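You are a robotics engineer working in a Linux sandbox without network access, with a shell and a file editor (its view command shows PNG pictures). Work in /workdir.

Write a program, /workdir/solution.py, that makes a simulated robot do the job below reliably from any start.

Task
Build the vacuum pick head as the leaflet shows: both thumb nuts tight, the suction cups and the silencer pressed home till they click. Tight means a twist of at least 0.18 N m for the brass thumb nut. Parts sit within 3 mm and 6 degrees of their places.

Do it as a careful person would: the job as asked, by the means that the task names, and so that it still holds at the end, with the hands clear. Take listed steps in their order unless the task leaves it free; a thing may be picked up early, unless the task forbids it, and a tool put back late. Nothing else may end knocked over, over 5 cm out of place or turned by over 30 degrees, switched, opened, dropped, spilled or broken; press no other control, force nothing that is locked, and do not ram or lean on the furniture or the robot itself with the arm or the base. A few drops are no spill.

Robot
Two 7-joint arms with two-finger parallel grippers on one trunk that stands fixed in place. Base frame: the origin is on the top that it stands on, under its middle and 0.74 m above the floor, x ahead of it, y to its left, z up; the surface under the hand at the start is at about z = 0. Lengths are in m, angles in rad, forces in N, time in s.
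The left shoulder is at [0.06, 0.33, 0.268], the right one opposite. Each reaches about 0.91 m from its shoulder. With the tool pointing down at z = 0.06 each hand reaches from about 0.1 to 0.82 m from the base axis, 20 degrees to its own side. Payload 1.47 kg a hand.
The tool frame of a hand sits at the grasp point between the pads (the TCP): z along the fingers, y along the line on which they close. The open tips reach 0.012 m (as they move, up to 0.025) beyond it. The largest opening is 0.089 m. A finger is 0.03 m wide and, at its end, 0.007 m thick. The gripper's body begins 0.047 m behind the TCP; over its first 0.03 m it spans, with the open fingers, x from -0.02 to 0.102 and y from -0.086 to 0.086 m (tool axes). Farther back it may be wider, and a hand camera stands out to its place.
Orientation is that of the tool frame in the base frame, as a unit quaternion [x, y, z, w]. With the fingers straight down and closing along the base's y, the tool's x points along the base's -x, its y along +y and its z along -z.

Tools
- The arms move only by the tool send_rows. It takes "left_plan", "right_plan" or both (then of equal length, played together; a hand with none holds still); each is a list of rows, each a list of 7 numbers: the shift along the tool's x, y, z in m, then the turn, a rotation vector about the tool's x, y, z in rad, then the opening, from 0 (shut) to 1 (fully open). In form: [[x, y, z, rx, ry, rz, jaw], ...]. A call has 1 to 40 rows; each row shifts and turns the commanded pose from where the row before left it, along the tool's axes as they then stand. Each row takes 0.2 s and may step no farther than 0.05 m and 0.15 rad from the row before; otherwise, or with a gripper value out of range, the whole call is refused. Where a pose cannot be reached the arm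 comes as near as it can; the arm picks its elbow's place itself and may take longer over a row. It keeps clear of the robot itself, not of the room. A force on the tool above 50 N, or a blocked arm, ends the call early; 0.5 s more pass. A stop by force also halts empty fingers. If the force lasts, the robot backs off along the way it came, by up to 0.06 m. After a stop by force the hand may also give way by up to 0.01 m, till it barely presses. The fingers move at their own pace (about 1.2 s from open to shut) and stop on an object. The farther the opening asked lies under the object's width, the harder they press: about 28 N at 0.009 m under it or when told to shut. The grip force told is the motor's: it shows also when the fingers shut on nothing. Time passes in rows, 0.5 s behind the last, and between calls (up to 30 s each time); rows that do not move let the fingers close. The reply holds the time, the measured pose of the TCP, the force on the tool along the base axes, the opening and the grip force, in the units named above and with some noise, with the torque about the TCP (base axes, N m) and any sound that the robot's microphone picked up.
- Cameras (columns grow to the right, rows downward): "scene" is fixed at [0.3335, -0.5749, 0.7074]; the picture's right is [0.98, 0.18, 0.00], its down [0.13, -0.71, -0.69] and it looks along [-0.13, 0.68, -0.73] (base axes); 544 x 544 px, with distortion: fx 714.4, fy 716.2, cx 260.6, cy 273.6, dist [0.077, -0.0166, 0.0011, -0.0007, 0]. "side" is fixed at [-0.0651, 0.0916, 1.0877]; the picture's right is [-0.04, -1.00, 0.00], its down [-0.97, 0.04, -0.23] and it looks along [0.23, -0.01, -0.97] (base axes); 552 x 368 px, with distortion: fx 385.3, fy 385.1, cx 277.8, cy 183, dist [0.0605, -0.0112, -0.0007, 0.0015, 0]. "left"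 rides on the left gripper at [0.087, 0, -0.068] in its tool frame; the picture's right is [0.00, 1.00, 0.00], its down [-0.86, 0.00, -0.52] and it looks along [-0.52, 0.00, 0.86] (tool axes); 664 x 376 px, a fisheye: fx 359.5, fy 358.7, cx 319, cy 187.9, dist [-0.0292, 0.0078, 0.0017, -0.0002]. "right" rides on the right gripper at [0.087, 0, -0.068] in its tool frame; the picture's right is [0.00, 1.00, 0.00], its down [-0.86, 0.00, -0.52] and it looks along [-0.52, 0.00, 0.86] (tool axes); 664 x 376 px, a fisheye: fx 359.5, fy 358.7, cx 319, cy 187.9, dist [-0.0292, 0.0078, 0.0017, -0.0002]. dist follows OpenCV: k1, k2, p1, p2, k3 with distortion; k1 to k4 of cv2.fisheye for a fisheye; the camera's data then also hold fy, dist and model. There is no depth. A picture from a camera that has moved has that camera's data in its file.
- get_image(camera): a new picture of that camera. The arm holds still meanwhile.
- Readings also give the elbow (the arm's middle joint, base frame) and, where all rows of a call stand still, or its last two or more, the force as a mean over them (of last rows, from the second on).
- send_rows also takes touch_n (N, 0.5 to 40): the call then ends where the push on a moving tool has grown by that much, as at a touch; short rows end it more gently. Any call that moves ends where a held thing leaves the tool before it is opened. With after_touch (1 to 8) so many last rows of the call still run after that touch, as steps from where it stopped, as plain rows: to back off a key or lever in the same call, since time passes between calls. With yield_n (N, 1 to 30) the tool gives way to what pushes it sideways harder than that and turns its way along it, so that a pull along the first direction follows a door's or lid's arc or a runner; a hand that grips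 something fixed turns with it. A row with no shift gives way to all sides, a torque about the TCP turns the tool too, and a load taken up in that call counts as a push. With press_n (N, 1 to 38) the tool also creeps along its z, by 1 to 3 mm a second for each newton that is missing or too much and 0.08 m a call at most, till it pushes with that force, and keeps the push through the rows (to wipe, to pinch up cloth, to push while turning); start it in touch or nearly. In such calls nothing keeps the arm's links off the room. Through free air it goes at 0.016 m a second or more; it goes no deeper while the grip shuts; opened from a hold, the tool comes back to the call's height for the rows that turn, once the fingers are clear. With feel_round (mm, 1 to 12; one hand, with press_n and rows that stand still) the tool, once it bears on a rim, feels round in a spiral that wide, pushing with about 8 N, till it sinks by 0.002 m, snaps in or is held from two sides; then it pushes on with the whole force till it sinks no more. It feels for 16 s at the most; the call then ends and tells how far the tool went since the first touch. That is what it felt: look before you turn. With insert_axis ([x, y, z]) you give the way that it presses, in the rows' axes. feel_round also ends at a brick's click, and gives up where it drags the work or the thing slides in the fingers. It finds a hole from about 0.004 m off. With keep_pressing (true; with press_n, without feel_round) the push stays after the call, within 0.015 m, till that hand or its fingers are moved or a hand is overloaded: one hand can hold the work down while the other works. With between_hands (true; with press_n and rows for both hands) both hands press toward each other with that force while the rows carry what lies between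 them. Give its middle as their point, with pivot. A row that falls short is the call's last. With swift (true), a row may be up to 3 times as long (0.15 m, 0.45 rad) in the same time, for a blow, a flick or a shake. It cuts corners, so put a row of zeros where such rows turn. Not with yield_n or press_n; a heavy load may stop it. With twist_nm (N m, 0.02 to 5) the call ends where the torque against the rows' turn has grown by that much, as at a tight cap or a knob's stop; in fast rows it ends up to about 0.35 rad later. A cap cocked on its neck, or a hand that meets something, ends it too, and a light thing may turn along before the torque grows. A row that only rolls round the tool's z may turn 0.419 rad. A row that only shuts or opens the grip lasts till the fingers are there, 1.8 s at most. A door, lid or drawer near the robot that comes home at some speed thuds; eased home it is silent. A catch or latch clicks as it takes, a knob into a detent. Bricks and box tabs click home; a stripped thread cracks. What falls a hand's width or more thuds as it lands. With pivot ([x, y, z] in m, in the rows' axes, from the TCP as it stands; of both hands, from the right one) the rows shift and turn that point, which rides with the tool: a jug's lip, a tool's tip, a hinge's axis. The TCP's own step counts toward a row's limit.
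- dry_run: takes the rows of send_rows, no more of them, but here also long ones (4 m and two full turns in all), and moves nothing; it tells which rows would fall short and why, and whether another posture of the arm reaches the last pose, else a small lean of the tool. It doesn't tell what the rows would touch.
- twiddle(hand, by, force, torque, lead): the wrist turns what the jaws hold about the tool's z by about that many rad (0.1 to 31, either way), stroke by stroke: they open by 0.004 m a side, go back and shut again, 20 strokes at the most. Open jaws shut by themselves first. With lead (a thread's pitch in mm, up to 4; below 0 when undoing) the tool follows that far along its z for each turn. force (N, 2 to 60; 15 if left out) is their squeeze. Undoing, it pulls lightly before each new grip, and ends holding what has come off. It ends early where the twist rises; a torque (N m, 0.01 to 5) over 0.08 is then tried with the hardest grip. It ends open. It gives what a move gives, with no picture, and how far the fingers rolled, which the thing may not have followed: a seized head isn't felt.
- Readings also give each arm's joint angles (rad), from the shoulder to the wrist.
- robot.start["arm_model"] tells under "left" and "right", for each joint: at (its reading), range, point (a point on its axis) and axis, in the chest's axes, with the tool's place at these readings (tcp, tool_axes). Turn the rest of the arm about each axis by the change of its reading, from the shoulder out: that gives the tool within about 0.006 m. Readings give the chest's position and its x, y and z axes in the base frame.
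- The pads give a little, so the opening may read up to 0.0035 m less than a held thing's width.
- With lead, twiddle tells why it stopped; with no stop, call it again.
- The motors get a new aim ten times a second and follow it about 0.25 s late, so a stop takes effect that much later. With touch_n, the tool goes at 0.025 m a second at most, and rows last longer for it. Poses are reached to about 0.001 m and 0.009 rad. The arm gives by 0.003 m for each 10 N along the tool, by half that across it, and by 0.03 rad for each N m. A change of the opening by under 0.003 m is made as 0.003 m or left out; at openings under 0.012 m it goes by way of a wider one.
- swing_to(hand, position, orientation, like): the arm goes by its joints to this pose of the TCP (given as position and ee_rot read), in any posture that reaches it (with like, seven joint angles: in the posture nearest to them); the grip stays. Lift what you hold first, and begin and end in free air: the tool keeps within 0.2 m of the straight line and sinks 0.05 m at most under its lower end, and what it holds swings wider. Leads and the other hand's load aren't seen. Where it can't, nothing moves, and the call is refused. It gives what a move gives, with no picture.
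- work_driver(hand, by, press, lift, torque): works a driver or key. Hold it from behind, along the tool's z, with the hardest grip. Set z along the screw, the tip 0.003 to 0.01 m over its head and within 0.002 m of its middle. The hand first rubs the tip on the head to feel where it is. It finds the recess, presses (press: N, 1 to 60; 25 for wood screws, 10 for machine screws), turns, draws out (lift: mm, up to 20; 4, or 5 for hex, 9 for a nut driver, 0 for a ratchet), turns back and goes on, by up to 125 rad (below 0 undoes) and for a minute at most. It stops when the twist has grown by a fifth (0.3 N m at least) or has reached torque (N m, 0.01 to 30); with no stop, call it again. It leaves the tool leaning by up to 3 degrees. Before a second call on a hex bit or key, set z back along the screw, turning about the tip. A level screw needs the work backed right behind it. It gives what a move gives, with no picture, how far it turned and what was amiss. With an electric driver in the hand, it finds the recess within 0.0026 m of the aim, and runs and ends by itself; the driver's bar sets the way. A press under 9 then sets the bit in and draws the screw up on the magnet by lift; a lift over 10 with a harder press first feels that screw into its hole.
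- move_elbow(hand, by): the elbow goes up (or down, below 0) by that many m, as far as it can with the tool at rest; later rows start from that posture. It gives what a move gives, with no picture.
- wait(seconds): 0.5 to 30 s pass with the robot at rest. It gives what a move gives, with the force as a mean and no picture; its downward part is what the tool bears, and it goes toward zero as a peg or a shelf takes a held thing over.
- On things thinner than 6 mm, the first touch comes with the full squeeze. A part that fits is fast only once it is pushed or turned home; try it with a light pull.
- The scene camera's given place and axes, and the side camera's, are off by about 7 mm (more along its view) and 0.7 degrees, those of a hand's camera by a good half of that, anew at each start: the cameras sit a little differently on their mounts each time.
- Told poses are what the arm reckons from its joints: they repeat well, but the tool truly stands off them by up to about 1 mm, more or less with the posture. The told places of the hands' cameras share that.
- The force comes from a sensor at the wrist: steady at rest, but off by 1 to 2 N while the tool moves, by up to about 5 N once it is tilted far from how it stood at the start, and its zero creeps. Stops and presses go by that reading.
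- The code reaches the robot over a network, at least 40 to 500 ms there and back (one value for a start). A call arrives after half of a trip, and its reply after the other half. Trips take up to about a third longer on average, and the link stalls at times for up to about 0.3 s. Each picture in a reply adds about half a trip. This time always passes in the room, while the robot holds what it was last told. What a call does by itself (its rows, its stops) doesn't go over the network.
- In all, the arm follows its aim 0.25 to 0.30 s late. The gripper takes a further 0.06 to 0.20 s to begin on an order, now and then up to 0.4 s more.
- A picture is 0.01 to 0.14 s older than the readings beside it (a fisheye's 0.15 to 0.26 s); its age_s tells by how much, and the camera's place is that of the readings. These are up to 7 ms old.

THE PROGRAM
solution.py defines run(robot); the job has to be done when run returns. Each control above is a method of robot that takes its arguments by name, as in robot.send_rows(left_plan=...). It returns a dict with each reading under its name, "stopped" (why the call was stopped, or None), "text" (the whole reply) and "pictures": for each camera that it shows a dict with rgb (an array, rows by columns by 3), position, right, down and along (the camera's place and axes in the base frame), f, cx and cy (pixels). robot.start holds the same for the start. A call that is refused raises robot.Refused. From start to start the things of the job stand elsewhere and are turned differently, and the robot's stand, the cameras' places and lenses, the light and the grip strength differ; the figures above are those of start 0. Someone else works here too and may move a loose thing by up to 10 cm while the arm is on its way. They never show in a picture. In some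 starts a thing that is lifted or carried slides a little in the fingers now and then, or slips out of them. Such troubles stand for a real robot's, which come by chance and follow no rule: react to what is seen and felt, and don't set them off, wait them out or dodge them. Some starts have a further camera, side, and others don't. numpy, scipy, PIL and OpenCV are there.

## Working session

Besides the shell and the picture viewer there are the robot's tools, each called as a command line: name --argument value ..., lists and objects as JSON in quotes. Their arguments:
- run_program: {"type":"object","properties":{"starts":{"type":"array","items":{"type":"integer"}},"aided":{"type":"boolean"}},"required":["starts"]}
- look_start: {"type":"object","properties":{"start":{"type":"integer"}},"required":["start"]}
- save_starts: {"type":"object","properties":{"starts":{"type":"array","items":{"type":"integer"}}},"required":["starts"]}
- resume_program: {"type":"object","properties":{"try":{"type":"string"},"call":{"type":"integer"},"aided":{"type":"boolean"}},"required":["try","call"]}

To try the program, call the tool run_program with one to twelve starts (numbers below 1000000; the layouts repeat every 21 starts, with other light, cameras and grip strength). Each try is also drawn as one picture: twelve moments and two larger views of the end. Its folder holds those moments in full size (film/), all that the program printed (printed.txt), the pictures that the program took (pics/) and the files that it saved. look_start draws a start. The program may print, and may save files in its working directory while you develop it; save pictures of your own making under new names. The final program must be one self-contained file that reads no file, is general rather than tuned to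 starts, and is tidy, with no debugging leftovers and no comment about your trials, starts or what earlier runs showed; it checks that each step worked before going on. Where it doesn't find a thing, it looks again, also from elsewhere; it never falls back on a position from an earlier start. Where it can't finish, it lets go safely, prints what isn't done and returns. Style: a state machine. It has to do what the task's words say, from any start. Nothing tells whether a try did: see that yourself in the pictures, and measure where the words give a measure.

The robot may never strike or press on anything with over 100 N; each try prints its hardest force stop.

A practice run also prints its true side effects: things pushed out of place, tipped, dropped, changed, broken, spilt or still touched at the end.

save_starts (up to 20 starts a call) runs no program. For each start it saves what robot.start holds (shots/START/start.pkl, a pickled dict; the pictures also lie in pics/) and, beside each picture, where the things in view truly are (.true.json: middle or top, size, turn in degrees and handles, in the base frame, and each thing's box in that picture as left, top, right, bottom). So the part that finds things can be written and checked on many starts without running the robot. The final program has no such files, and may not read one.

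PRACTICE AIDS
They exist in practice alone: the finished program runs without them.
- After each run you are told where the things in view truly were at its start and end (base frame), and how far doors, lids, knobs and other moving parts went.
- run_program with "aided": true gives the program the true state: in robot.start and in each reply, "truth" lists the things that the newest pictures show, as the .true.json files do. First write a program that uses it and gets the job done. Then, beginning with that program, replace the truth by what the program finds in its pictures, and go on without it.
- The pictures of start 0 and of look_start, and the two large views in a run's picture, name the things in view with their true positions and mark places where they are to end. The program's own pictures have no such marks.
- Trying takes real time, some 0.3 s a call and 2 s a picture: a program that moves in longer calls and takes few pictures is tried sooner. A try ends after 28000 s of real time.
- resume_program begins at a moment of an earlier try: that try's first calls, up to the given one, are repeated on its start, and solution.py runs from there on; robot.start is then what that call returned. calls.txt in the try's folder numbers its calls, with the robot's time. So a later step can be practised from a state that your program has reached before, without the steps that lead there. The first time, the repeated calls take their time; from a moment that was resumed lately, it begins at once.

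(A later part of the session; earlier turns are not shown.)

```bash
cd /workdir; cat dev/d_plan.py
```

```text
# ------------------------------------------------------------ planning ways

FIXED_BEADS = np.vstack([POST_BEADS, base_beads("left"), base_beads("right")])
COLUMNS = [Thing(COLUMN, flat(*base_of(hand))) for hand in HANDS] + [Thing(POST, np.eye(4))]
NO_LOAD = np.zeros((0, 4))
ROOMY, HIGH = 0.02, 0.33


def parked(hand):
    return around_base(hand, 0.38, rad(-130), 0.4)


def arm_beads(hand, joints):
    """Spheres that cover an arm and its hand."""
    tool, links = arm_at(hand, joints)
    return np.vstack([links, place_beads(tool, BODY_BEADS), place_beads(tool, finger_beads(WIDEST / 2))])


class Space:
    """What one arm has to keep clear of: the table, some things and the rest of the robot."""

    def __init__(self, hand, things, other_joints):
        self.hand, self.solids = hand, Solids.of(things + COLUMNS)
        robot = np.vstack([FIXED_BEADS, arm_beads(OTHER[hand], other_joints) + [0, 0, 0, 0.012]])
        self.tree, self.radii = cKDTree(robot[:, :3]), np.r_[robot[:, 3], 0]

    def room(self, points, enough):
        """Distance of points from the things and from the rest of the robot."""
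        far, index = self.tree.query(points, 2, distance_upper_bound=enough + 0.05)
        return np.minimum(self.solids.distance(points, enough), np.min(far - self.radii[index], axis=-1))

    def gap(self, joints, opening, load=NO_LOAD, low=False):
        """The room to spare for each set of joint angles; with low, the fingers may be at the table."""
        tools, links = arm_at(self.hand, joints)
        groups = [(place_beads(tools, np.vstack([finger_beads(opening), load])), 0.001, 0.004),
                  (place_beads(tools, BODY_BEADS), 0.007, 0.015), (links[:, BEAD_LINK > 2], 0.022, 0.022)]
        gaps = [np.full(len(tools), ROOMY)]
        for spheres, from_things, from_robot in groups:
            centres, radii = spheres[..., :3], spheres[..., 3]
            enough = radii.max() + from_things + ROOMY
            gaps.append(np.min(self.solids.distance(centres, enough) - radii, axis=1) - from_things)
            far, index = self.tree.query(centres, 2, distance_upper_bound=enough + 0.05)
            gaps.append(np.min(np.min(far - self.radii[index], axis=2) - radii, axis=1) - from_robot)
            if not low or spheres is not groups[0][0]:
                gaps.append(np.min(centres[..., 2] - radii, axis=1) - from_things)
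        ends = groups[0][0][:, ::4] + [0, 0, 0, 0.013]
        front = np.concatenate([ends, groups[1][0], links[:, BEAD_LINK == 6]], axis=1)[:, :, None]
        back = links[:, None, np.isin(BEAD_LINK, (1, 2))]
        apart = np.linalg.norm(front[..., :3] - back[..., :3], axis=-1) - front[..., 3] - back[..., 3]
        return np.min(gaps + [apart.min(axis=(1, 2)) - 0.015], axis=0)

    def free(self, start, end, opening, load, margin):
        """Whether a swing keeps its distance; near its ends it need be no roomier than they are."""
        count = int(np.abs(end - start).max() / 0.06) + 3
        way = np.linspace(start, end, count)
        gaps = self.gap(way, opening, load)
        steps = np.linalg.norm(np.diff(arm_at(self.hand, way)[0][:, :3, 3], axis=0), axis=1)
        gone = np.r_[0, np.cumsum(steps)]
        needed = np.minimum(gaps[0] + 0.1 * gone, max(gaps[-1], 0) + 0.1 * (gone[-1] - gone))
        return np.all(gaps >= np.minimum(needed, margin) - 0.002)

    def route(self, start, goal, opening, load=NO_LOAD):
        """The quickest chain of swings from joint angles to a tool pose, as joint angles; a load is kept low."""
        stops = []
        for tool in (arm_at(self.hand, start)[0], goal):
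            outward = np.r_[tool[:2, 3] - base_of(self.hand), 0]
            inward = unit(outward) * np.clip(np.linalg.norm(outward), 0.3, 0.45) - outward
            stops += [shifted(tool, pull * inward + max(rise, 0) * UP)
                      for pull, rise in ((0, 0.07), (1, 0.07), (0, HIGH - tool[2, 3]), (1, HIGH - tool[2, 3]))]
        for heading in rad([-100, -50, 0, 45, 85]):
            stops += [around_base(self.hand, 0.33, heading, HIGH)]
            stops += [around_base(self.hand, radius, heading, 0.15) @ about(2, turn)
                      for radius, turn in ((0.33, 0), (0.22, np.pi / 2), (0.22, -np.pi / 2)) if len(load)]
        joints, room = posture(self.hand, np.array([goal] + stops))
        nodes = np.vstack([joints[0], start, joints[1:][room[1:] > 0]])
        falls = 10 * bool(len(load)) * np.maximum(arm_at(self.hand, nodes)[0][:, 2, 3] - 0.15, 0)
        for margin in (ROOMY, 0.01, 0.003):
            queue, done = [(0.0, 0.0, [1])], set()
            while queue:
                _, spent, chain = heapq.heappop(queue)
                last = chain[-1]
                if last in done or (done and not self.free(nodes[chain[-2]], nodes[last], opening, load, margin)):
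                    continue
                if last == 0:
                    return [piece for a, b in zip(chain, chain[1:]) for piece in self.pieces(nodes[a], nodes[b])]
                done.add(last)
                for n in set(range(len(nodes))) - done:
                    cost = spent + 1 + falls[n] + np.abs(nodes[n] - nodes[last]).max()
                    heapq.heappush(queue, (cost + np.abs(nodes[n] - nodes[0]).max() + (n > 0), cost, chain + [n]))
        raise Trouble("there is no free way for the arm")

    def pieces(self, start, end):
        """A swing, halved till each piece stays near its straight line."""
        points = arm_at(self.hand, np.linspace(start, end, 13))[0][:, :3, 3]
        bulge = np.linalg.norm(points - np.linspace(points[0], points[-1], 13), axis=1).max()
        if bulge < 0.16 and points[:, 2].min() > min(points[0, 2], points[-1, 2]) - 0.035:
            return [end]
        return self.pieces(start, (start + end) / 2) + self.pieces((start + end) / 2, end)


# --------------------------------------------------------- planning errands

YAWS = rad(np.arange(0, 360, 15))
HALF_TURNS = about(2, [0, np.pi])
LEANS = rad([0, 15, -15, 30, -30, 45, 60])
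RISE, BACK = 0.045, 0.04  # the hand hovers so far above its work, and so far back along the fingers
LIFT = 0.02               # a part leaves and meets the table straight up and down over this height
SKIM = 0.004              # and is drawn out from under something at this one
NEAR = 0.03               # parts nearer to each other than this may hinder the fingers
PLAY = 0.016              # the open fingers stand so much wider than a part
SHIFTS = {FILTER: [0.028, 0.052], GASKET: [0.028, 0.055, 0.095], PLATE: [0.012]}  # of grasps from the middle
STEEP = rad(24)           # a flat part that leans more would roll up between the fingers
SKEW = rad(20)            # by so much the pads can square up a lying part as they shut
NUT_TIP = 7 / 6           # quarter turns from upright at which an overturned nut drops onto its rim
SPOTS = np.dstack(np.mgrid[-0.1:0.62:0.02, -0.84:0.85:0.02, 0:1][:, :, :, 0]).reshape(-1, 3)


def withdrawn(tool, rise=RISE, back=BACK):
    return shifted(tool @ lifted(-back), rise * UP)


def alike(one, other):
    """Whether two tool poses are so near that what was seen from one holds for the other."""
    change = inverse(one) @ other
    return np.linalg.norm(change[:3, 3]) < 0.03 and np.linalg.norm(turn_of(change)) < 0.4


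def lowest_corner(tool, width):
    """Height of the lowest corner of fingers that are shut on a width."""
    x, y, z, height = np.moveaxis(tool[..., 2, :], -1, 0)
    return height + tip(width) * z - HALF_FINGER * abs(x) - (width / 2 + 0.007) * abs(y)


def above(tool, width, level):
    """A tool pose, raised if need be till fingers that are shut on a width are above a level."""
    return shifted(tool, np.maximum(level - lowest_corner(tool, width), 0)[..., None] * UP)


def grasp(kind, lean, x, level):
    """The tool's pose over a stance, with the fingers' lowest corner at x and at a level."""
    return tool_at((x, 0, level), 0, lean) @ pose((np.copysign(HALF_FINGER, lean), 0, -tip(kind.width)))


def tipping_grasp(kind):
    """The grasp on a lying part with which its far end can be stood on the table."""
    return grasp(kind, rad(60), kind.top / 2 - 0.0165, 0.001)


def centred_grasp(kind, lean, shift, level, waist):
    rise, slope = max(waist - level, 0.002), np.tan(abs(lean)) + 1e-9
    ahead = min(rise / slope, 2 * HALF_FINGER / np.cos(lean) - rise * slope)
    return grasp(kind, lean, shift - np.copysign(1, lean) * (ahead - rise * slope) / 2, level)


def upright_grasp(kind):
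    return centred_grasp(kind, 0.0, 0.0, max(kind.levels[0], 0.0), kind.waist)


def grasps(thing):
    """The ways to take a thing, the best first: a cost, an opening and the tool's pose over its stance."""
    if aslant(thing, STEEP):
        return []
    kind, quarters = thing.kind, attitude(thing) * thing.kind.round
    levels, waist = [(kind.levels, kind.waist), ([0.001, 0.0055], kind.width / 2), (kind.levels[:1], kind.waist)][quarters]
    shifts = [0] + [side * shift for shift in SHIFTS.get(kind, []) for side in (1, -1)]
    ways = [(15 * abs(shift), 0.0, shift, kind.width) for shift in shifts]
    if quarters == 1:  # a part that has rolled to an awkward place is taken off centre, askew or by its ends
        turns = {0.0: kind.width, SKEW: kind.width + 0.005, -SKEW: kind.width + 0.005, np.pi / 2: kind.top}
        ways += [(1 + 3 * abs(turn) + 100 * abs(shift), turn, shift, width)
                 for turn, width in turns.items() for shift in (0, 0.009, -0.009) if turn or shift]
    out = [(cost + 2 * abs(lean) + 0.4 * n, width, about(2, turn) @ centred_grasp(kind, lean, shift, level, waist))
           for cost, turn, shift, width in ways for lean in LEANS for n, level in enumerate(levels)]
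    if kind.round and quarters != 1:  # or short of its middle, if it stands close to something
        out += [(1.5 + 2 * abs(lean), kind.width, centred_grasp(kind, lean, -0.005 * np.sign(lean), levels[0], waist))
                for lean in LEANS[1:]]
    if quarters == 1 or (quarters and kind is not NUT):
        out.append((0.0, kind.width, resting(kind, quarters) @ inverse(resting(kind, 1)) @ tipping_grasp(kind)))
    return sorted(((cost + toll, width + play, tool) for cost, width, tool in out
                   for toll, play in ((0, PLAY), (0.6, 0.007))), key=lambda way: way[0])


def spins_of(kind):
    return about(2, YAWS) if kind.round else HALF_TURNS


def frames_at(points, yaws):
    return shifted(np.tile(about(2, yaws), (len(points), 1, 1)), np.repeat(points, len(yaws), axis=0))


def apart(thing, other):
    spheres = place_beads(other.frame, other.beads())
    return np.min(Solids.of([thing]).distance(spheres[:, :3]) - spheres[:, 3])


def escape(thing):
    """The shift that brings a thing out from under the bulge of an arm's base."""
    spheres = place_beads(thing.frame, thing.beads())
    away = spheres[:, :2] - base_of("left" if thing.middle[1] > 0 else "right")
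    lacking = COLUMN.width / 2 + 0.012 + spheres[:, 3] - np.linalg.norm(away, axis=1)
    return np.r_[unit(away[np.argmax(lacking)]) * max(lacking.max(), 0), 0]


def spread(frames, costs, count, step):
    """The indices of the cheapest frames that differ from each other."""
    costs, out = np.array(costs, float), []
    while len(out) < count and np.isfinite(costs).any():
        out.append(np.argmin(costs))
        unlike = (frames - frames[out[-1]])[:, :2] * [0.1, 0, 0, 1]
        costs[np.linalg.norm(unlike, axis=(1, 2)) < step] = np.inf
    return out


@dataclass
class Errand:
    """One part to be taken by one hand to its seat or, with no seat, to a free spot."""
    hand: str
    thing: Thing
    opening: float
    pick: np.ndarray            # the tool's pose as it grips
    hold: np.ndarray            # the part's frame in the tool's; None if it is dragged under the shut fingers
    target: np.ndarray = None   # the part's frame where it is left
    seat: Seat = None
    cost: float = 0.0

    @property
    def place(self):
        return self.target @ inverse(self.hold)

    @property
    def width(self):
        """The part's size between the pads."""
        return self.thing.kind.top if abs(self.hold[1, 2]) > 0.9 else self.thing.kind.width


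class Planner:
    """Chooses errands and places to look from, by what is known of the table."""

    def __init__(self, world, arm):
        self.world, self.arm = world, arm
        self.failures = []  # hands and tool poses that have let it down
        self.tried = []     # spots on which parts have been left on the way to the present seat
        self.daring = 0.0   # by how much the safety margins may be cut where nothing else will do
        self.bed = None     # the manifold's frame, once that has been found fit for the work

    def space(self, hand, things):
        walls = [Thing(WALL, flat(easel.middle[0] + np.copysign(0.135, easel.middle[0]), 0))
                 for easel in self.world.of_kind(EASEL)]
        return Space(hand, things + walls, posture(OTHER[hand], parked(OTHER[hand]))[0])

    def toll(self, space, way, opening, load=NO_LOAD):
        """What it costs to bring the hand to each of some poses, the first stack of a way; inf if it can't."""
        tools = way[0]
        costs, snug = np.zeros(len(tools)), np.zeros(len(tools))
        for stage in way:
            live = np.flatnonzero(np.isfinite(costs))
            joints, room = posture(space.hand, stage[live])
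            costs[live[room <= 0]] = np.inf
            live, joints, room = live[room > 0], joints[room > 0], room[room > 0]
            if not len(live):
                return costs
            gap = space.gap(joints, opening, load, low=True)
            snug[live] = np.max([snug[live], 1.5 - 375 * gap, 0.3 - 20 * gap, 1 - 8 * room], axis=0)
            costs[live[gap < -self.daring]] = np.inf
        if space.hand == self.arm.hand:
            costs[live] += 0.2 * np.minimum(np.abs(joints - self.arm.joints).max(axis=1) ** 0.5 * 2, 4)
        else:
            costs += 1.5
        unlike = np.array([(tools - failed)[:, :3] for hand, failed in self.failures if hand == space.hand])
        if len(unlike):
            grudge = np.maximum(1 - np.linalg.norm(unlike * [.07, 0, .07, 1], axis=(2, 3)) / 0.06, 0).sum(axis=0)
            nearby = np.sum(np.linalg.norm(unlike[..., 3], axis=2) < 0.04, axis=0)
            costs += np.where(grudge < 1.7, 3.0 * grudge + 0.5 * nearby, np.inf)
        overhang = -self.world.inland(place_beads(tools, BODY_BEADS)).min(axis=1)
        return costs + snug + 20 * np.maximum(overhang, 0)

    def work_toll(self, space, tools, kind, opening, seat=None, slide=0.0):
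        """The same for poses in which the fingers take or leave a part, on a seat or elsewhere."""
        costs, live = np.full(len(tools), np.inf), lowest_corner(tools, kind.width) > -0.002
        if seat:
            tools = above(tools, kind.width, MANIFOLD.top + 0.002)
            live &= lean_of(tools) < (0.06 if kind is NUT else 0.6)
        if live.any():
            tools, rise = tools[live], RISE if seat else LIFT
< truncated lines 286-342 >
... - base_of(hand), axis=-1)
        room = np.minimum(*(space.room(points * [1, 1, 0] + z * UP, 0.13) for z in (0.12, 0.22)))
        return np.clip(np.min([(radius - .21) / .06, (.71 - radius) / .1, (room - .05) / .08], axis=0), 0, 1)

    def clearance(self, kind, frames, things):
        """The free room round a kind in each of some frames on the table."""
        half = kind.half_length - kind.width / 2
        points = carry(frames, np.vstack([beads((-half, 0, z), (half, 0, z), 0, 0.035)[:, :3] for z in (0.008, 0.04)]))
        room = np.minimum(self.space(HANDS[0], things).room(points, 0.08), self.world.inland(points) - 0.02)
        return room.min(axis=-1) - kind.width / 2

    def free_targets(self, thing, hand, bed, shunned=None):
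        """Frames with costs where a hand may leave a part, handy for its seat on a manifold in the frame bed."""
        kind, others, spins = thing.kind, self.world.without(thing), spins_of(thing.kind)
        place = carry(bed, (next((seat.x for seat in SEATS if seat.kind is kind), 0), 0, 0))
        wanted = {taker: self.ease(taker, place) + 0.001 for taker in HANDS}
        worth = self.ease(hand, SPOTS) * np.max([self.ease(taker, SPOTS) * wanted[taker] for taker in HANDS], axis=0)
        yaws = YAWS[:1 if kind.round else 12]
        frames, worth = frames_at(SPOTS[worth > 0], yaws), np.repeat(worth[worth > 0], len(yaws))
        room = self.clearance(kind, frames, others + [Thing(MANIFOLD, bed)] * (kind is not MANIFOLD))
        if shunned:
            room *= self.clearance(kind, frames, [shunned]) > NEAR + 0.005
        costs = (np.where(room > 0.006, 40 * np.maximum(0.04 - room, 0), np.inf) - np.log(worth)
                 + 2 * np.linalg.norm(frames[:, :3, 3] - thing.middle, axis=1))
        costs += sum(2 * (np.linalg.norm(frames[:, :2, 3] - spot[:2], axis=1) < 0.04) for spot in self.tried)
        chosen = spread(frames, costs, 7, 0.07)
        frames, costs = (frames[chosen, None] @ spins).reshape(-1, 4, 4), np.repeat(costs[chosen], len(spins))

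        def onward(over):
            return np.array([self.work_toll(self.space(taker, others), frames @ over, kind, kind.width + PLAY)
                             for taker in HANDS])

        taking = onward(upright_grasp(kind)) - np.log([[wanted[taker]] for taker in HANDS])
        upright = costs + np.repeat(taking.reshape(2, -1, len(spins)).min(axis=(0, 2)), len(spins))
        if aslant(thing):
            return frames @ inverse(stance(thing)) @ thing.frame, upright
        if not attitude(thing):
            return frames, upright
        lying = upright + 4 + onward(HALF_TURNS[1] @ tipping_grasp(kind)).min(axis=0)
        tips = (0, NUT_TIP if kind is NUT and attitude(thing) == 2 else 1, 2)
        return (np.vstack([frames @ resting(kind, quarters) for quarters in tips[:attitude(thing) + 1]]),
                np.concatenate([upright, lying, upright + 14][:attitude(thing) + 1]))

    def put_aside(self, thing, bed, shunned=None):
        """An errand that takes a part to a free spot, or else makes room round it; None if there is none."""
        for part in self.riders(thing) or [thing] + self.neighbours(thing):
            shun = shunned if part is thing else thing
            errand = not self.riders(part) and self.errand(part, lambda hand: self.free_targets(part, hand, bed, shun))
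            if errand:
                return errand
        return None

    def shift_any(self, things, bed, shunned=None):
        """An errand that puts one of some things aside or, as a last resort, drags it; None if there is none."""
        lifts = (self.put_aside(thing, bed, shunned) for thing in things)
        drags = (self.dragging(part) for thing in things for part in self.riders(thing) + [thing])
        return next(filter(None, itertools.chain(lifts, drags)), None)

    def dragging(self, thing):
        """An errand that drags a part toward free room under the shut fingers, or None."""
        others, ways = self.world.without(thing), circle(0, 0.05, 0, 16)
        level = np.tile(flat(*thing.middle[:2], yaw_of(thing.frame)), (len(ways), 1, 1))
        rooms = sum(self.clearance(thing.kind, shifted(level, share * ways), others) for share in (0.2, 0.5, 1))
        spheres = place_beads(thing.frame, thing.beads())
        tools, errands = [], []
        for share in [0] if thing.kind.round else [0, 0.8, -0.8]:
            point = thing.middle + share * thing.kind.half_length * thing.frame[:3, 0]
            near = spheres[np.linalg.norm(spheres[:, :2] - point[:2], axis=1) < 0.03]
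            point[2] = np.max(near[:, 2] + near[:, 3])
            tools += [above(tool_at(point, YAWS + yaw_of(thing.frame), lean) @ lifted(-tip(0)), 0.0, point[2])
                      for lean in LEANS]
        tools = np.vstack(tools)
        for n, hand in itertools.product(np.argsort(-rooms)[:3], HANDS):
            stages = [tools, shifted(tools, ways[n]), withdrawn(tools, RISE, 0), withdrawn(tools)]
            costs = self.toll(self.space(hand, others), stages, 0.0) + 2 * lean_of(tools) - 40 * rooms[n]
            costs += 20 * np.linalg.norm(tools[:, :3, 3] - thing.middle, axis=1)
            costs += 4 * np.abs(tools[:, :3, 1] @ stance(thing)[:3, 0])
            errands.append(Errand(hand, thing, 0.03, tools[np.argmin(costs)], None, shifted(thing.frame, ways[n]),
                                  cost=costs.min()))
        return min((errand for errand in errands if errand.cost < np.inf), key=lambda errand: errand.cost, default=None)

    def neighbours(self, thing):
        """The parts so near to a thing that they may be in the way of the fingers, the nearest first."""
        near = [other for other in self.world.loose(thing) if apart(thing, other) < NEAR]
        return sorted(near, key=lambda other: apart(thing, other))

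    def riders(self, thing):
        """The parts that lie on a thing, or in its way out."""
        drawn = replace(thing, frame=shifted(thing.frame, escape(thing)))
        return [other for other in self.world.loose(thing)
                if (other.middle[2] > thing.middle[2] + 0.004 and apart(thing, other) < 0.002)
                or apart(drawn, other) < min(apart(thing, other), 0) - 0.002]

    def beds(self, manifold, seats):
        """Frames in which the manifold could be worked on, the best first; its present one may be among them."""
        loose = self.world.loose(manifold)
        fixed = self.world.without(manifold, *loose)
        frames = frames_at(SPOTS[np.max([self.ease(hand, SPOTS) for hand in HANDS], axis=0) > 0], YAWS)
        room = self.clearance(MANIFOLD, frames, fixed)
        frames, room = np.vstack([manifold.frame[None], frames[room > 0.008]]), np.r_[1, room[room > 0.008]]
        eases = {x: np.array([self.ease(hand, carry(frames, (x, 0, 0))) for hand in HANDS])
                 for x in {0.0} | {seat.x for seat in seats}}

        def handling(thing, x):
            radii = np.linalg.norm(thing.middle[:2] - [base_of(hand) for hand in HANDS], axis=1)
            handed_over = 4.0 * (abs(radii - 0.46) > 0.28)[:, None]
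            return np.min(np.where(eases[x] > 0, 1.5 * (1 - eases[x]), np.inf) + handed_over, axis=0)

        costs = 4 + handling(manifold, 0.0) + 2 * np.linalg.norm(frames[:, :3, 3] - manifold.middle, axis=1)
        costs += 60 * np.maximum(0.035 - room, 0)
        for thing in loose:
            spheres = place_beads(thing.frame, thing.beads())[::3 if thing.kind is GASKET else 1]
            local = np.abs((spheres[:, :3] - frames[:, None, :3, 3]) @ frames[:, :3, :2]) - [.137, .024]
            room = np.min(np.linalg.norm(np.maximum(local, 0), axis=-1) - spheres[:, 3], axis=1)
            costs += np.where(room < 0.012, 4.5, 50 * np.maximum(0.035 - room, 0))
        costs[0] = 0
        for seat in seats:
            parts = self.world.of_kind(seat.kind) or [manifold]
            costs += handling(parts[SEATS.index(seat) % len(parts)], seat.x)
        return (frames[n] for n in spread(frames, costs, 16, 0.05) if self.workable(frames[n], seats, fixed))

    def workable(self, frame, seats, things):
        """Whether some hand can put a part on each of these seats of a manifold in this frame."""
        for seat in seats:
            built = Thing(MANIFOLD, frame, fitted={done: done.place for done in SEATS[:SEATS.index(seat)]})
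            tools, opening = frame @ seat.place @ spins_of(seat.kind) @ upright_grasp(seat.kind), seat.kind.width + PLAY
            if all(np.isinf(self.work_toll(self.space(hand, things + [built]), tools, seat.kind, opening, seat).min())
                   for hand in HANDS):
                return False
        return True

    def next_errand(self, manifold, seats):
        """What to do next toward filling some seats; None if nothing can be done."""
        if self.bed is None or np.abs(self.bed - manifold.frame).max() > 0.03:
            return self.bedding(manifold, seats)
        errand = self.toward(seats[0], manifold)
        self.bed = self.bed if errand else None
        return errand

    def bedding(self, manifold, seats):
        """The next errand toward a good place for the manifold or, if it lies in one, toward the first seat."""
        beds = []
        for frame in self.beds(manifold, seats):
            if np.array_equal(frame, manifold.frame):
                self.bed = frame
                return self.toward(seats[0], manifold)
            beds.append(frame)
            in_way = [thing for thing in self.world.loose(manifold) if apart(Thing(MANIFOLD, frame), thing) < 0.012]
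            in_way += self.riders(manifold)
            errand = (self.put_aside(in_way[0], frame) if in_way
                      else self.errand(manifold, lambda hand: (frame[None], 0.0)))
            if errand:
                return errand
        return self.shift_any([manifold], beds[0]) if beds else None

    def toward(self, seat, manifold):
        """The next errand toward filling a seat, or toward finishing the part that is on it."""
        def to_seat(part):
            return self.errand(part, lambda hand: (manifold.frame @ seat.place @ spins_of(seat.kind), 0.0), seat)

        parts = sorted(self.world.of_kind(seat.kind), key=lambda part: distance(part.frame, self.arm.tool))
        errands = []
        if seat in manifold.fitted:
            place, parts = manifold.fitted.pop(seat), []
            errands = [to_seat(Thing(seat.kind, manifold.frame @ place, fresh=manifold.fresh))]
            manifold.fitted[seat] = place
        in_way = self.riders(manifold)
        for part in [] if in_way else parts:
            if not (attitude(part) or aslant(part) or self.riders(part)):
                errands.append(to_seat(part))
                if errands[-1] and errands[-1].hand == self.arm.hand and errands[-1].cost < 4:
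                    break
        if any(errands):
            return min(filter(None, errands), key=lambda errand: errand.cost)
        if not in_way and not self.workable(manifold.frame, [seat], self.world.without(manifold)):
            in_way, parts = self.neighbours(manifold), []
        return self.shift_any(in_way or parts, manifold.frame, manifold)

    def renewed(self, errand, manifold):
        """An errand whose part is in the hand, with its target checked or chosen anew."""
        errand, seat, options = replace(errand, cost=0.0), errand.seat, []
        if seat and manifold and not self.riders(manifold):
            options = [self.deliver(errand, manifold.frame @ seat.place @ spins_of(seat.kind), 0.0, seat)]
        elif not seat and errand.target is not None:
            spot = stance(Thing(errand.thing.kind, errand.target))
            if self.clearance(errand.thing.kind, spot, self.world.things) > 0.003:
                options = [self.deliver(errand, errand.target[None], 0.0)]
        if not options or np.isinf(options[0].cost):
            bed = manifold.frame if manifold else errand.thing.frame
            options = [self.deliver(errand, *self.free_targets(errand.thing, errand.hand, bed))]
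        if np.isinf(options[0].cost):
            raise Trouble(f"there is no place to leave the {errand.thing.kind.name}")
        return options[0]

    def lookout(self, errand):
        """The pose from which to look at a target: to one side of it if the part would hide it."""
        hover = withdrawn(errand.place)
        if errand.thing.kind.round:
            return hover
        tools = hover @ pose([(0, 0.076, 0), (0, -0.076, 0), (0, 0, 0)])
        load = place_beads(errand.hold, errand.thing.beads())
        space = self.space(errand.hand, self.world.things)
        bare, padded = (self.toll(space, [tools], errand.width, load + [0, 0, 0, pad]) for pad in (0, 0.012))
        return tools[np.argmin(np.minimum(bare + 6, padded) + [0, 0, 5 + 5 * bool(errand.seat)])]

    def vantage(self, point, distance):
        """A hand and a tool pose from which its camera has a clear view of a point; None if there is none."""
        tools = np.vstack([tool_at(point, YAWS, lean) @ lifted(-distance) for lean in rad([0, 20, -20, 40])])
        eyes, costs = carry(tools, MOUNT[:3, 3]), []
        for hand in HANDS:
            space = self.space(hand, self.world.things)
            hidden = space.room(np.linspace(eyes, 0.8 * point + 0.2 * eyes, 8), 0.02).min(axis=0) < 0.005
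            costs.append(self.toll(space, [tools], WIDEST) + np.where(hidden, np.inf, 2 * lean_of(tools)))
        hand, best = np.unravel_index(np.argmin(costs), np.shape(costs))
        return (HANDS[hand], tools[best]) if np.isfinite(costs[hand][best]) else None

    def leads(self, kind):
        """Points at which a missing kind may be found, each with the distance to look from."""
        world = self.world
        centre = world.lost_at.get(kind, self.arm.tool[:3, 3])
        points = SPOTS[(world.inland(SPOTS) > 0.01) & (self.space(self.arm.hand, world.of_kind(EASEL)).room(SPOTS, 0.02) > 0.01)]
        points = points[np.argsort(np.linalg.norm(points - centre, axis=1))][::3] + 0.01 * UP
        suspects = [thing for thing in world.loose() if kind.round and thing.kind.round and thing.seen_from > 0.3]
        suspects.sort(key=lambda thing: (thing.kind.colour != kind.colour, -thing.seen_from))
        return ([(centre, 0.2)] * (kind in world.lost_at) + [(thing.middle, 0.11) for thing in suspects]
                + [(point, far) for far in (0.26, 0.15) for point in points])

    def stroke(self, arm, opening):
        """The wrist's angles between which the hand can roll where it stands."""
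        angles = np.arange(-2.8, 2.81, 0.1)
        joints = np.c_[np.tile(arm.joints[:6], (len(angles), 1)), SIDE[arm.hand] * angles]
        blocked = angles[self.space(arm.hand, self.world.things).gap(joints, opening) < 0.001]
        return (min(arm.wrist, max(blocked[blocked < arm.wrist], default=-2.9) + 0.1),
                max(arm.wrist, min(blocked[blocked > arm.wrist], default=2.9) - 0.1))
```

```bash
cd /workdir; sed -n 280,345p dev/d_plan.py; cat dev/e_arms.py
```

```text
        costs, live = np.full(len(tools), np.inf), lowest_corner(tools, kind.width) > -0.002
        if seat:
            tools = above(tools, kind.width, MANIFOLD.top + 0.002)
            live &= lean_of(tools) < (0.06 if kind is NUT else 0.6)
        if live.any():
            tools, rise = tools[live], RISE if seat else LIFT
            way = [withdrawn(tools, 0, back) for back in (0, BACK / 2, BACK)]
            way += [tools @ about(2, turn) for turn in (0.7, -0.7) if seat and kind is NUT]
            way += [shifted(tools, slide + rise * UP), withdrawn(tools)]
            costs[live] = self.toll(space, way, opening, finger_beads(kind.width))
        return costs

    def picks(self, thing, hand, opening, over):
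        """Errands that take a thing in one grasp: the best, or one for each hold that comes of it."""
        lying, spins = attitude(thing) == 1, spins_of(thing.kind)
        turns, skew = spins if thing.kind.round else np.eye(4), np.arctan2(-over[0, 1], over[1, 1])
        if lying:
            spins, turns = HALF_TURNS, about(2, skew * (abs(skew) < 2 * SKEW))
        floor = 0.0003 if thing in self.world.things else MANIFOLD.top + 0.002
        tools = above(stance(thing) @ spins @ over, thing.kind.width, floor)
        holds = inverse(tools) @ stance(thing) @ turns @ inverse(stance(thing)) @ thing.frame
        if (Solids([(thing.kind, holds[0])]).distance(BODY_BEADS[:, :3]) - BODY_BEADS[:, 3]).min() < 0.004:
            return []
        space, slide = self.space(hand, self.world.without(thing)), escape(thing)
        costs = self.work_toll(space, tools, thing.kind, opening, slide=slide)
        live = np.isfinite(costs)
        if live.any() and min(apart(column, thing) for column in COLUMNS) < 0.05:
            laden = self.toll(space, [withdrawn(shifted(tools[live], slide))], thing.kind.width,
                              place_beads(holds[0], thing.beads()))
            costs[live] = np.maximum(costs[live], laden)
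        return [Errand(hand, thing, opening, tools[n], holds[n], cost=costs[n])
                for n in np.argsort(costs)[:2 if spins is HALF_TURNS else 1] if np.isfinite(costs[n])]

    def deliver(self, errand, targets, costs, seat=None):
        """An errand completed by the cheapest of some targets; its cost is inf if its hold allows none."""
        if not len(targets):
            return replace(errand, cost=np.inf)
        space, kind = self.space(errand.hand, self.world.without(errand.thing)), errand.thing.kind
        if not (seat or kind.round):  # fingers that reach below a flat part let it go a little above the table
            drops = np.clip(-lowest_corner(targets @ inverse(errand.hold), kind.width) - 0.001, 0, 0.007)
            targets, costs = shifted(targets, drops[:, None] * UP), costs + 200 * drops
        costs = costs + self.work_toll(space, targets @ inverse(errand.hold), kind, errand.opening, seat)
        return replace(errand, target=targets[np.argmin(costs)], seat=seat, cost=errand.cost + costs.min())

    def errand(self, thing, offer, seat=None):
        """The cheapest errand that brings a thing to a target that is on offer for its hand, or None."""
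        best, limit, offer = None, np.inf, functools.cache(offer)
        for cost, opening, over in grasps(thing):
            if seat and abs(over[0, 3]) > 0.045:
                continue
            for hand in sorted(HANDS, key=lambda hand: hand != self.arm.hand):
                least = cost + (0.5 if hand == self.arm.hand else 3.0)
                for pick in self.picks(thing, hand, opening, over) if least < limit else []:
                    if cost + pick.cost + np.min(offer(hand)[1], initial=np.inf) < limit:
                        errand = self.deliver(replace(pick, cost=cost + pick.cost), *offer(hand), seat)
                        if errand.cost < limit:
                            best, limit = errand, errand.cost
        return best

    def ease(self, hand, points):
        """How freely an upright hand works at some points of the table, from 0 (not at all) to 1."""
        space = self.space(hand, self.world.of_kind(EASEL))
        radius = np.linalg.norm(points[..., :2] - base_of(hand), axis=-1)
        room = np.minimum(*(space.room(points * [1, 1, 0] + z * UP, 0.13) for z in (0.12, 0.22)))
        return np.clip(np.min([(radius - .21) / .06, (.71 - radius) / .1, (room - .05) / .08], axis=0), 0, 1)



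# ------------------------------------------------------------ driving an arm

GIVE = np.array([0.00012, 0.00012, 0.00035])  # a little less than the arm yields to each newton


class Arm:
    """One arm: the pose and opening it was last told, and its newest readings."""

    def __init__(self, robot, hand):
        self.robot, self.hand, self.clicked = robot, hand, False
        self.note(robot.start)
        self.aim, self.width, self.free_force = self.tool, self.opening, self.force
        self.mount, self.tint = MOUNT, None

    def note(self, reply):
        def read(name):
            return np.array(reply[f"{self.hand}_{name}"], float)
        self.tool = pose(read("position"), Rotation.from_quat(read("ee_rot")).as_rotvec())
        self.joints, self.opening = read("joint angles"), float(read("opening"))
        self.wrist = SIDE[self.hand] * self.joints[6]  # grows as the tool turns about its z
        self.force, self.torque = read("force"), read("wrist_torque")
        self.clicked |= "snap" in str(reply.get("heard"))
        self.stop = reply.get("stopped")

    @property
    def load(self):
        """How hard it pushes down."""
        return self.force[2] - self.free_force[2]

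    def call(self, control, **arguments):
        """Use a control and take its readings; tells whether it was stopped."""
        reply = getattr(self.robot, control)(**arguments)
        self.note(reply)
        if self.stop:
            self.aim = self.tool
        return bool(self.stop)

    def plan(self, rows):
        jaw = min(self.width / WIDEST, 1.0)
        return {f"{self.hand}_plan": [[*map(float, row), jaw] for row in rows]}

    def send(self, rows, **options):
        return self.call("send_rows", **self.plan(rows), **options)

    def rows(self, way, step):
        """Rows that lead in straight lines through some poses."""
        rows = []
        for start, end in zip([self.aim, *way], way):
            change = inverse(start) @ end
            shift, turn = change[:3, 3], turn_of(change)
            count = int(max(1, np.ceil(np.linalg.norm(shift) / step), np.ceil(np.linalg.norm(turn) / 0.14)))
            rows += [np.r_[carry(pose(turn=-turn * n / count), shift), turn] / count for n in range(count)]
        return rows

    def reaches(self, way):
        reply = self.robot.dry_run(**self.plan(self.rows(way, 0.03)))
        return "every row is in reach" in reply["text"]

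    def go(self, *way, step):
        """Move through some poses; tells whether it was stopped."""
        rows, self.aim = self.rows(way, step), way[-1]
        return self.send(rows)

    def move(self, *way):
        """Move through free air."""
        if self.go(*way, step=0.03) or distance(self.tool, self.aim) > 0.008:
            self.aim = self.tool
            raise Trouble(self.stop or "a move fell short")
        self.free_force = self.force

    def feel(self, goal, force, step=0.004):
        """Move toward a pose till the push grows by a force; tells whether it did."""
        rows, self.aim = self.rows([goal], step), goal
        return self.send(rows, touch_n=force)

    def swing(self, joints, tool=None, halvings=4):
        """Go by the joints to a posture; if that is refused, in two halves, and the last bit by rows."""
        tool = arm_at(self.hand, joints)[0] if tool is None else tool
        try:
            if self.call("swing_to", hand=self.hand, position=tool[:3, 3].tolist(), like=joints.tolist(),
                         orientation=Rotation.from_matrix(tool[:3, :3]).as_quat().tolist()):
                raise Trouble(self.stop)
            self.aim = tool
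        except self.robot.Refused:
            if np.abs(joints - self.joints).max() > 0.3 and halvings:
                self.swing((self.joints + joints) / 2, halvings=halvings - 1)
                self.swing(joints, tool, halvings - 1)
            elif np.abs(joints - self.joints).max() < 0.4 and self.reaches([tool]):
                self.move(tool)
            else:
                raise Trouble("a swing was refused") from None

    def travel(self, space, tool, load=NO_LOAD):
        *stops, end = space.route(self.joints, tool, self.opening, load)
        for joints in stops:
            self.swing(joints)
        self.swing(end, tool)

    def bear(self, push, leash=0.03):
        """Push straight down with a force, or pull, and give way to all side forces.

        It ends at a click, or where the tool has gone as far as the leash; tells whether the force was reached.
        """
        start, clicked = self.tool, self.clicked
        for _ in range(14):
            excess = self.force - self.free_force - push * UP
            if np.all(np.abs(excess) < np.array([3, 3, 1]) * (1 + 0.03 * push)):
                return True
            if self.clicked != clicked or distance(self.tool, start) > leash:
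                break
            step = GIVE * excess
            if self.go(shifted(self.aim, step * min(0.004 / np.linalg.norm(step), 1)), step=0.0021):
                break
        return False

    def lower(self, height, push):
        """Go straight down to a height, pushing with no more than a force; tells whether something bears."""
        if self.tool[2, 3] > height + 0.003 and self.load < 1.5:
            self.feel(shifted(self.aim, (height - self.tool[2, 3]) * UP), 3, 0.002)
        for _ in range(16):
            way = self.tool[2, 3] - height
            if way < 0.0005 or self.load > push - 1:
                break
            self.go(shifted(self.aim, -min(way, GIVE[2] * (push - self.load)) * UP), step=0.0021)
        return self.load > 2.5

    def rub(self, way):
        """Slide to and fro by a shift."""
        self.go(shifted(self.aim, way), shifted(self.aim, -way), self.aim, step=0.001)

    def circle_in(self):
        """Lift a little and go round in a shrinking spiral, which centres a loose thing that the held part sits on."""
        top, count = shifted(self.aim, 0.004 * UP), 32
        self.go(*[shifted(top, about(2, n * np.pi / 4)[:3, 0] * 0.0035 * (1 - n / count)) for n in range(count + 1)],
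                step=0.004)

    def feel_round(self, push):
        """Feel round for the way in, pushing straight down, and ease off again."""
        self.send([np.zeros(6)] * 5, press_n=push, feel_round=4, insert_axis=(-self.aim[2, :3]).tolist())
        self.bear(0)
        self.aim = self.tool

    def roll(self, angle, step, lead=0.0, **options):
        """Turn about the fingers' axis, following a thread's lead; tells whether it was stopped."""
        count = int(abs(angle) / step) + 1
        row = np.array([0, 0, lead / (2 * np.pi), 0, 0, 1]) * angle / count
        self.aim = self.aim @ pose(row[:3] * count, row[3:] * count)
        return self.send([row] * count, **options)

    def grips(self, width):
        return self.width == 0 and abs(self.opening - width) < 0.004

    def grip(self, width):
        if abs(width - self.width) > 0.001:
            self.width = width
            self.send([np.zeros(6)])

    def picture(self):
        self.call("wait", seconds=0.5)
        return self.robot.get_image(camera=self.hand)["pictures"][self.hand]
```

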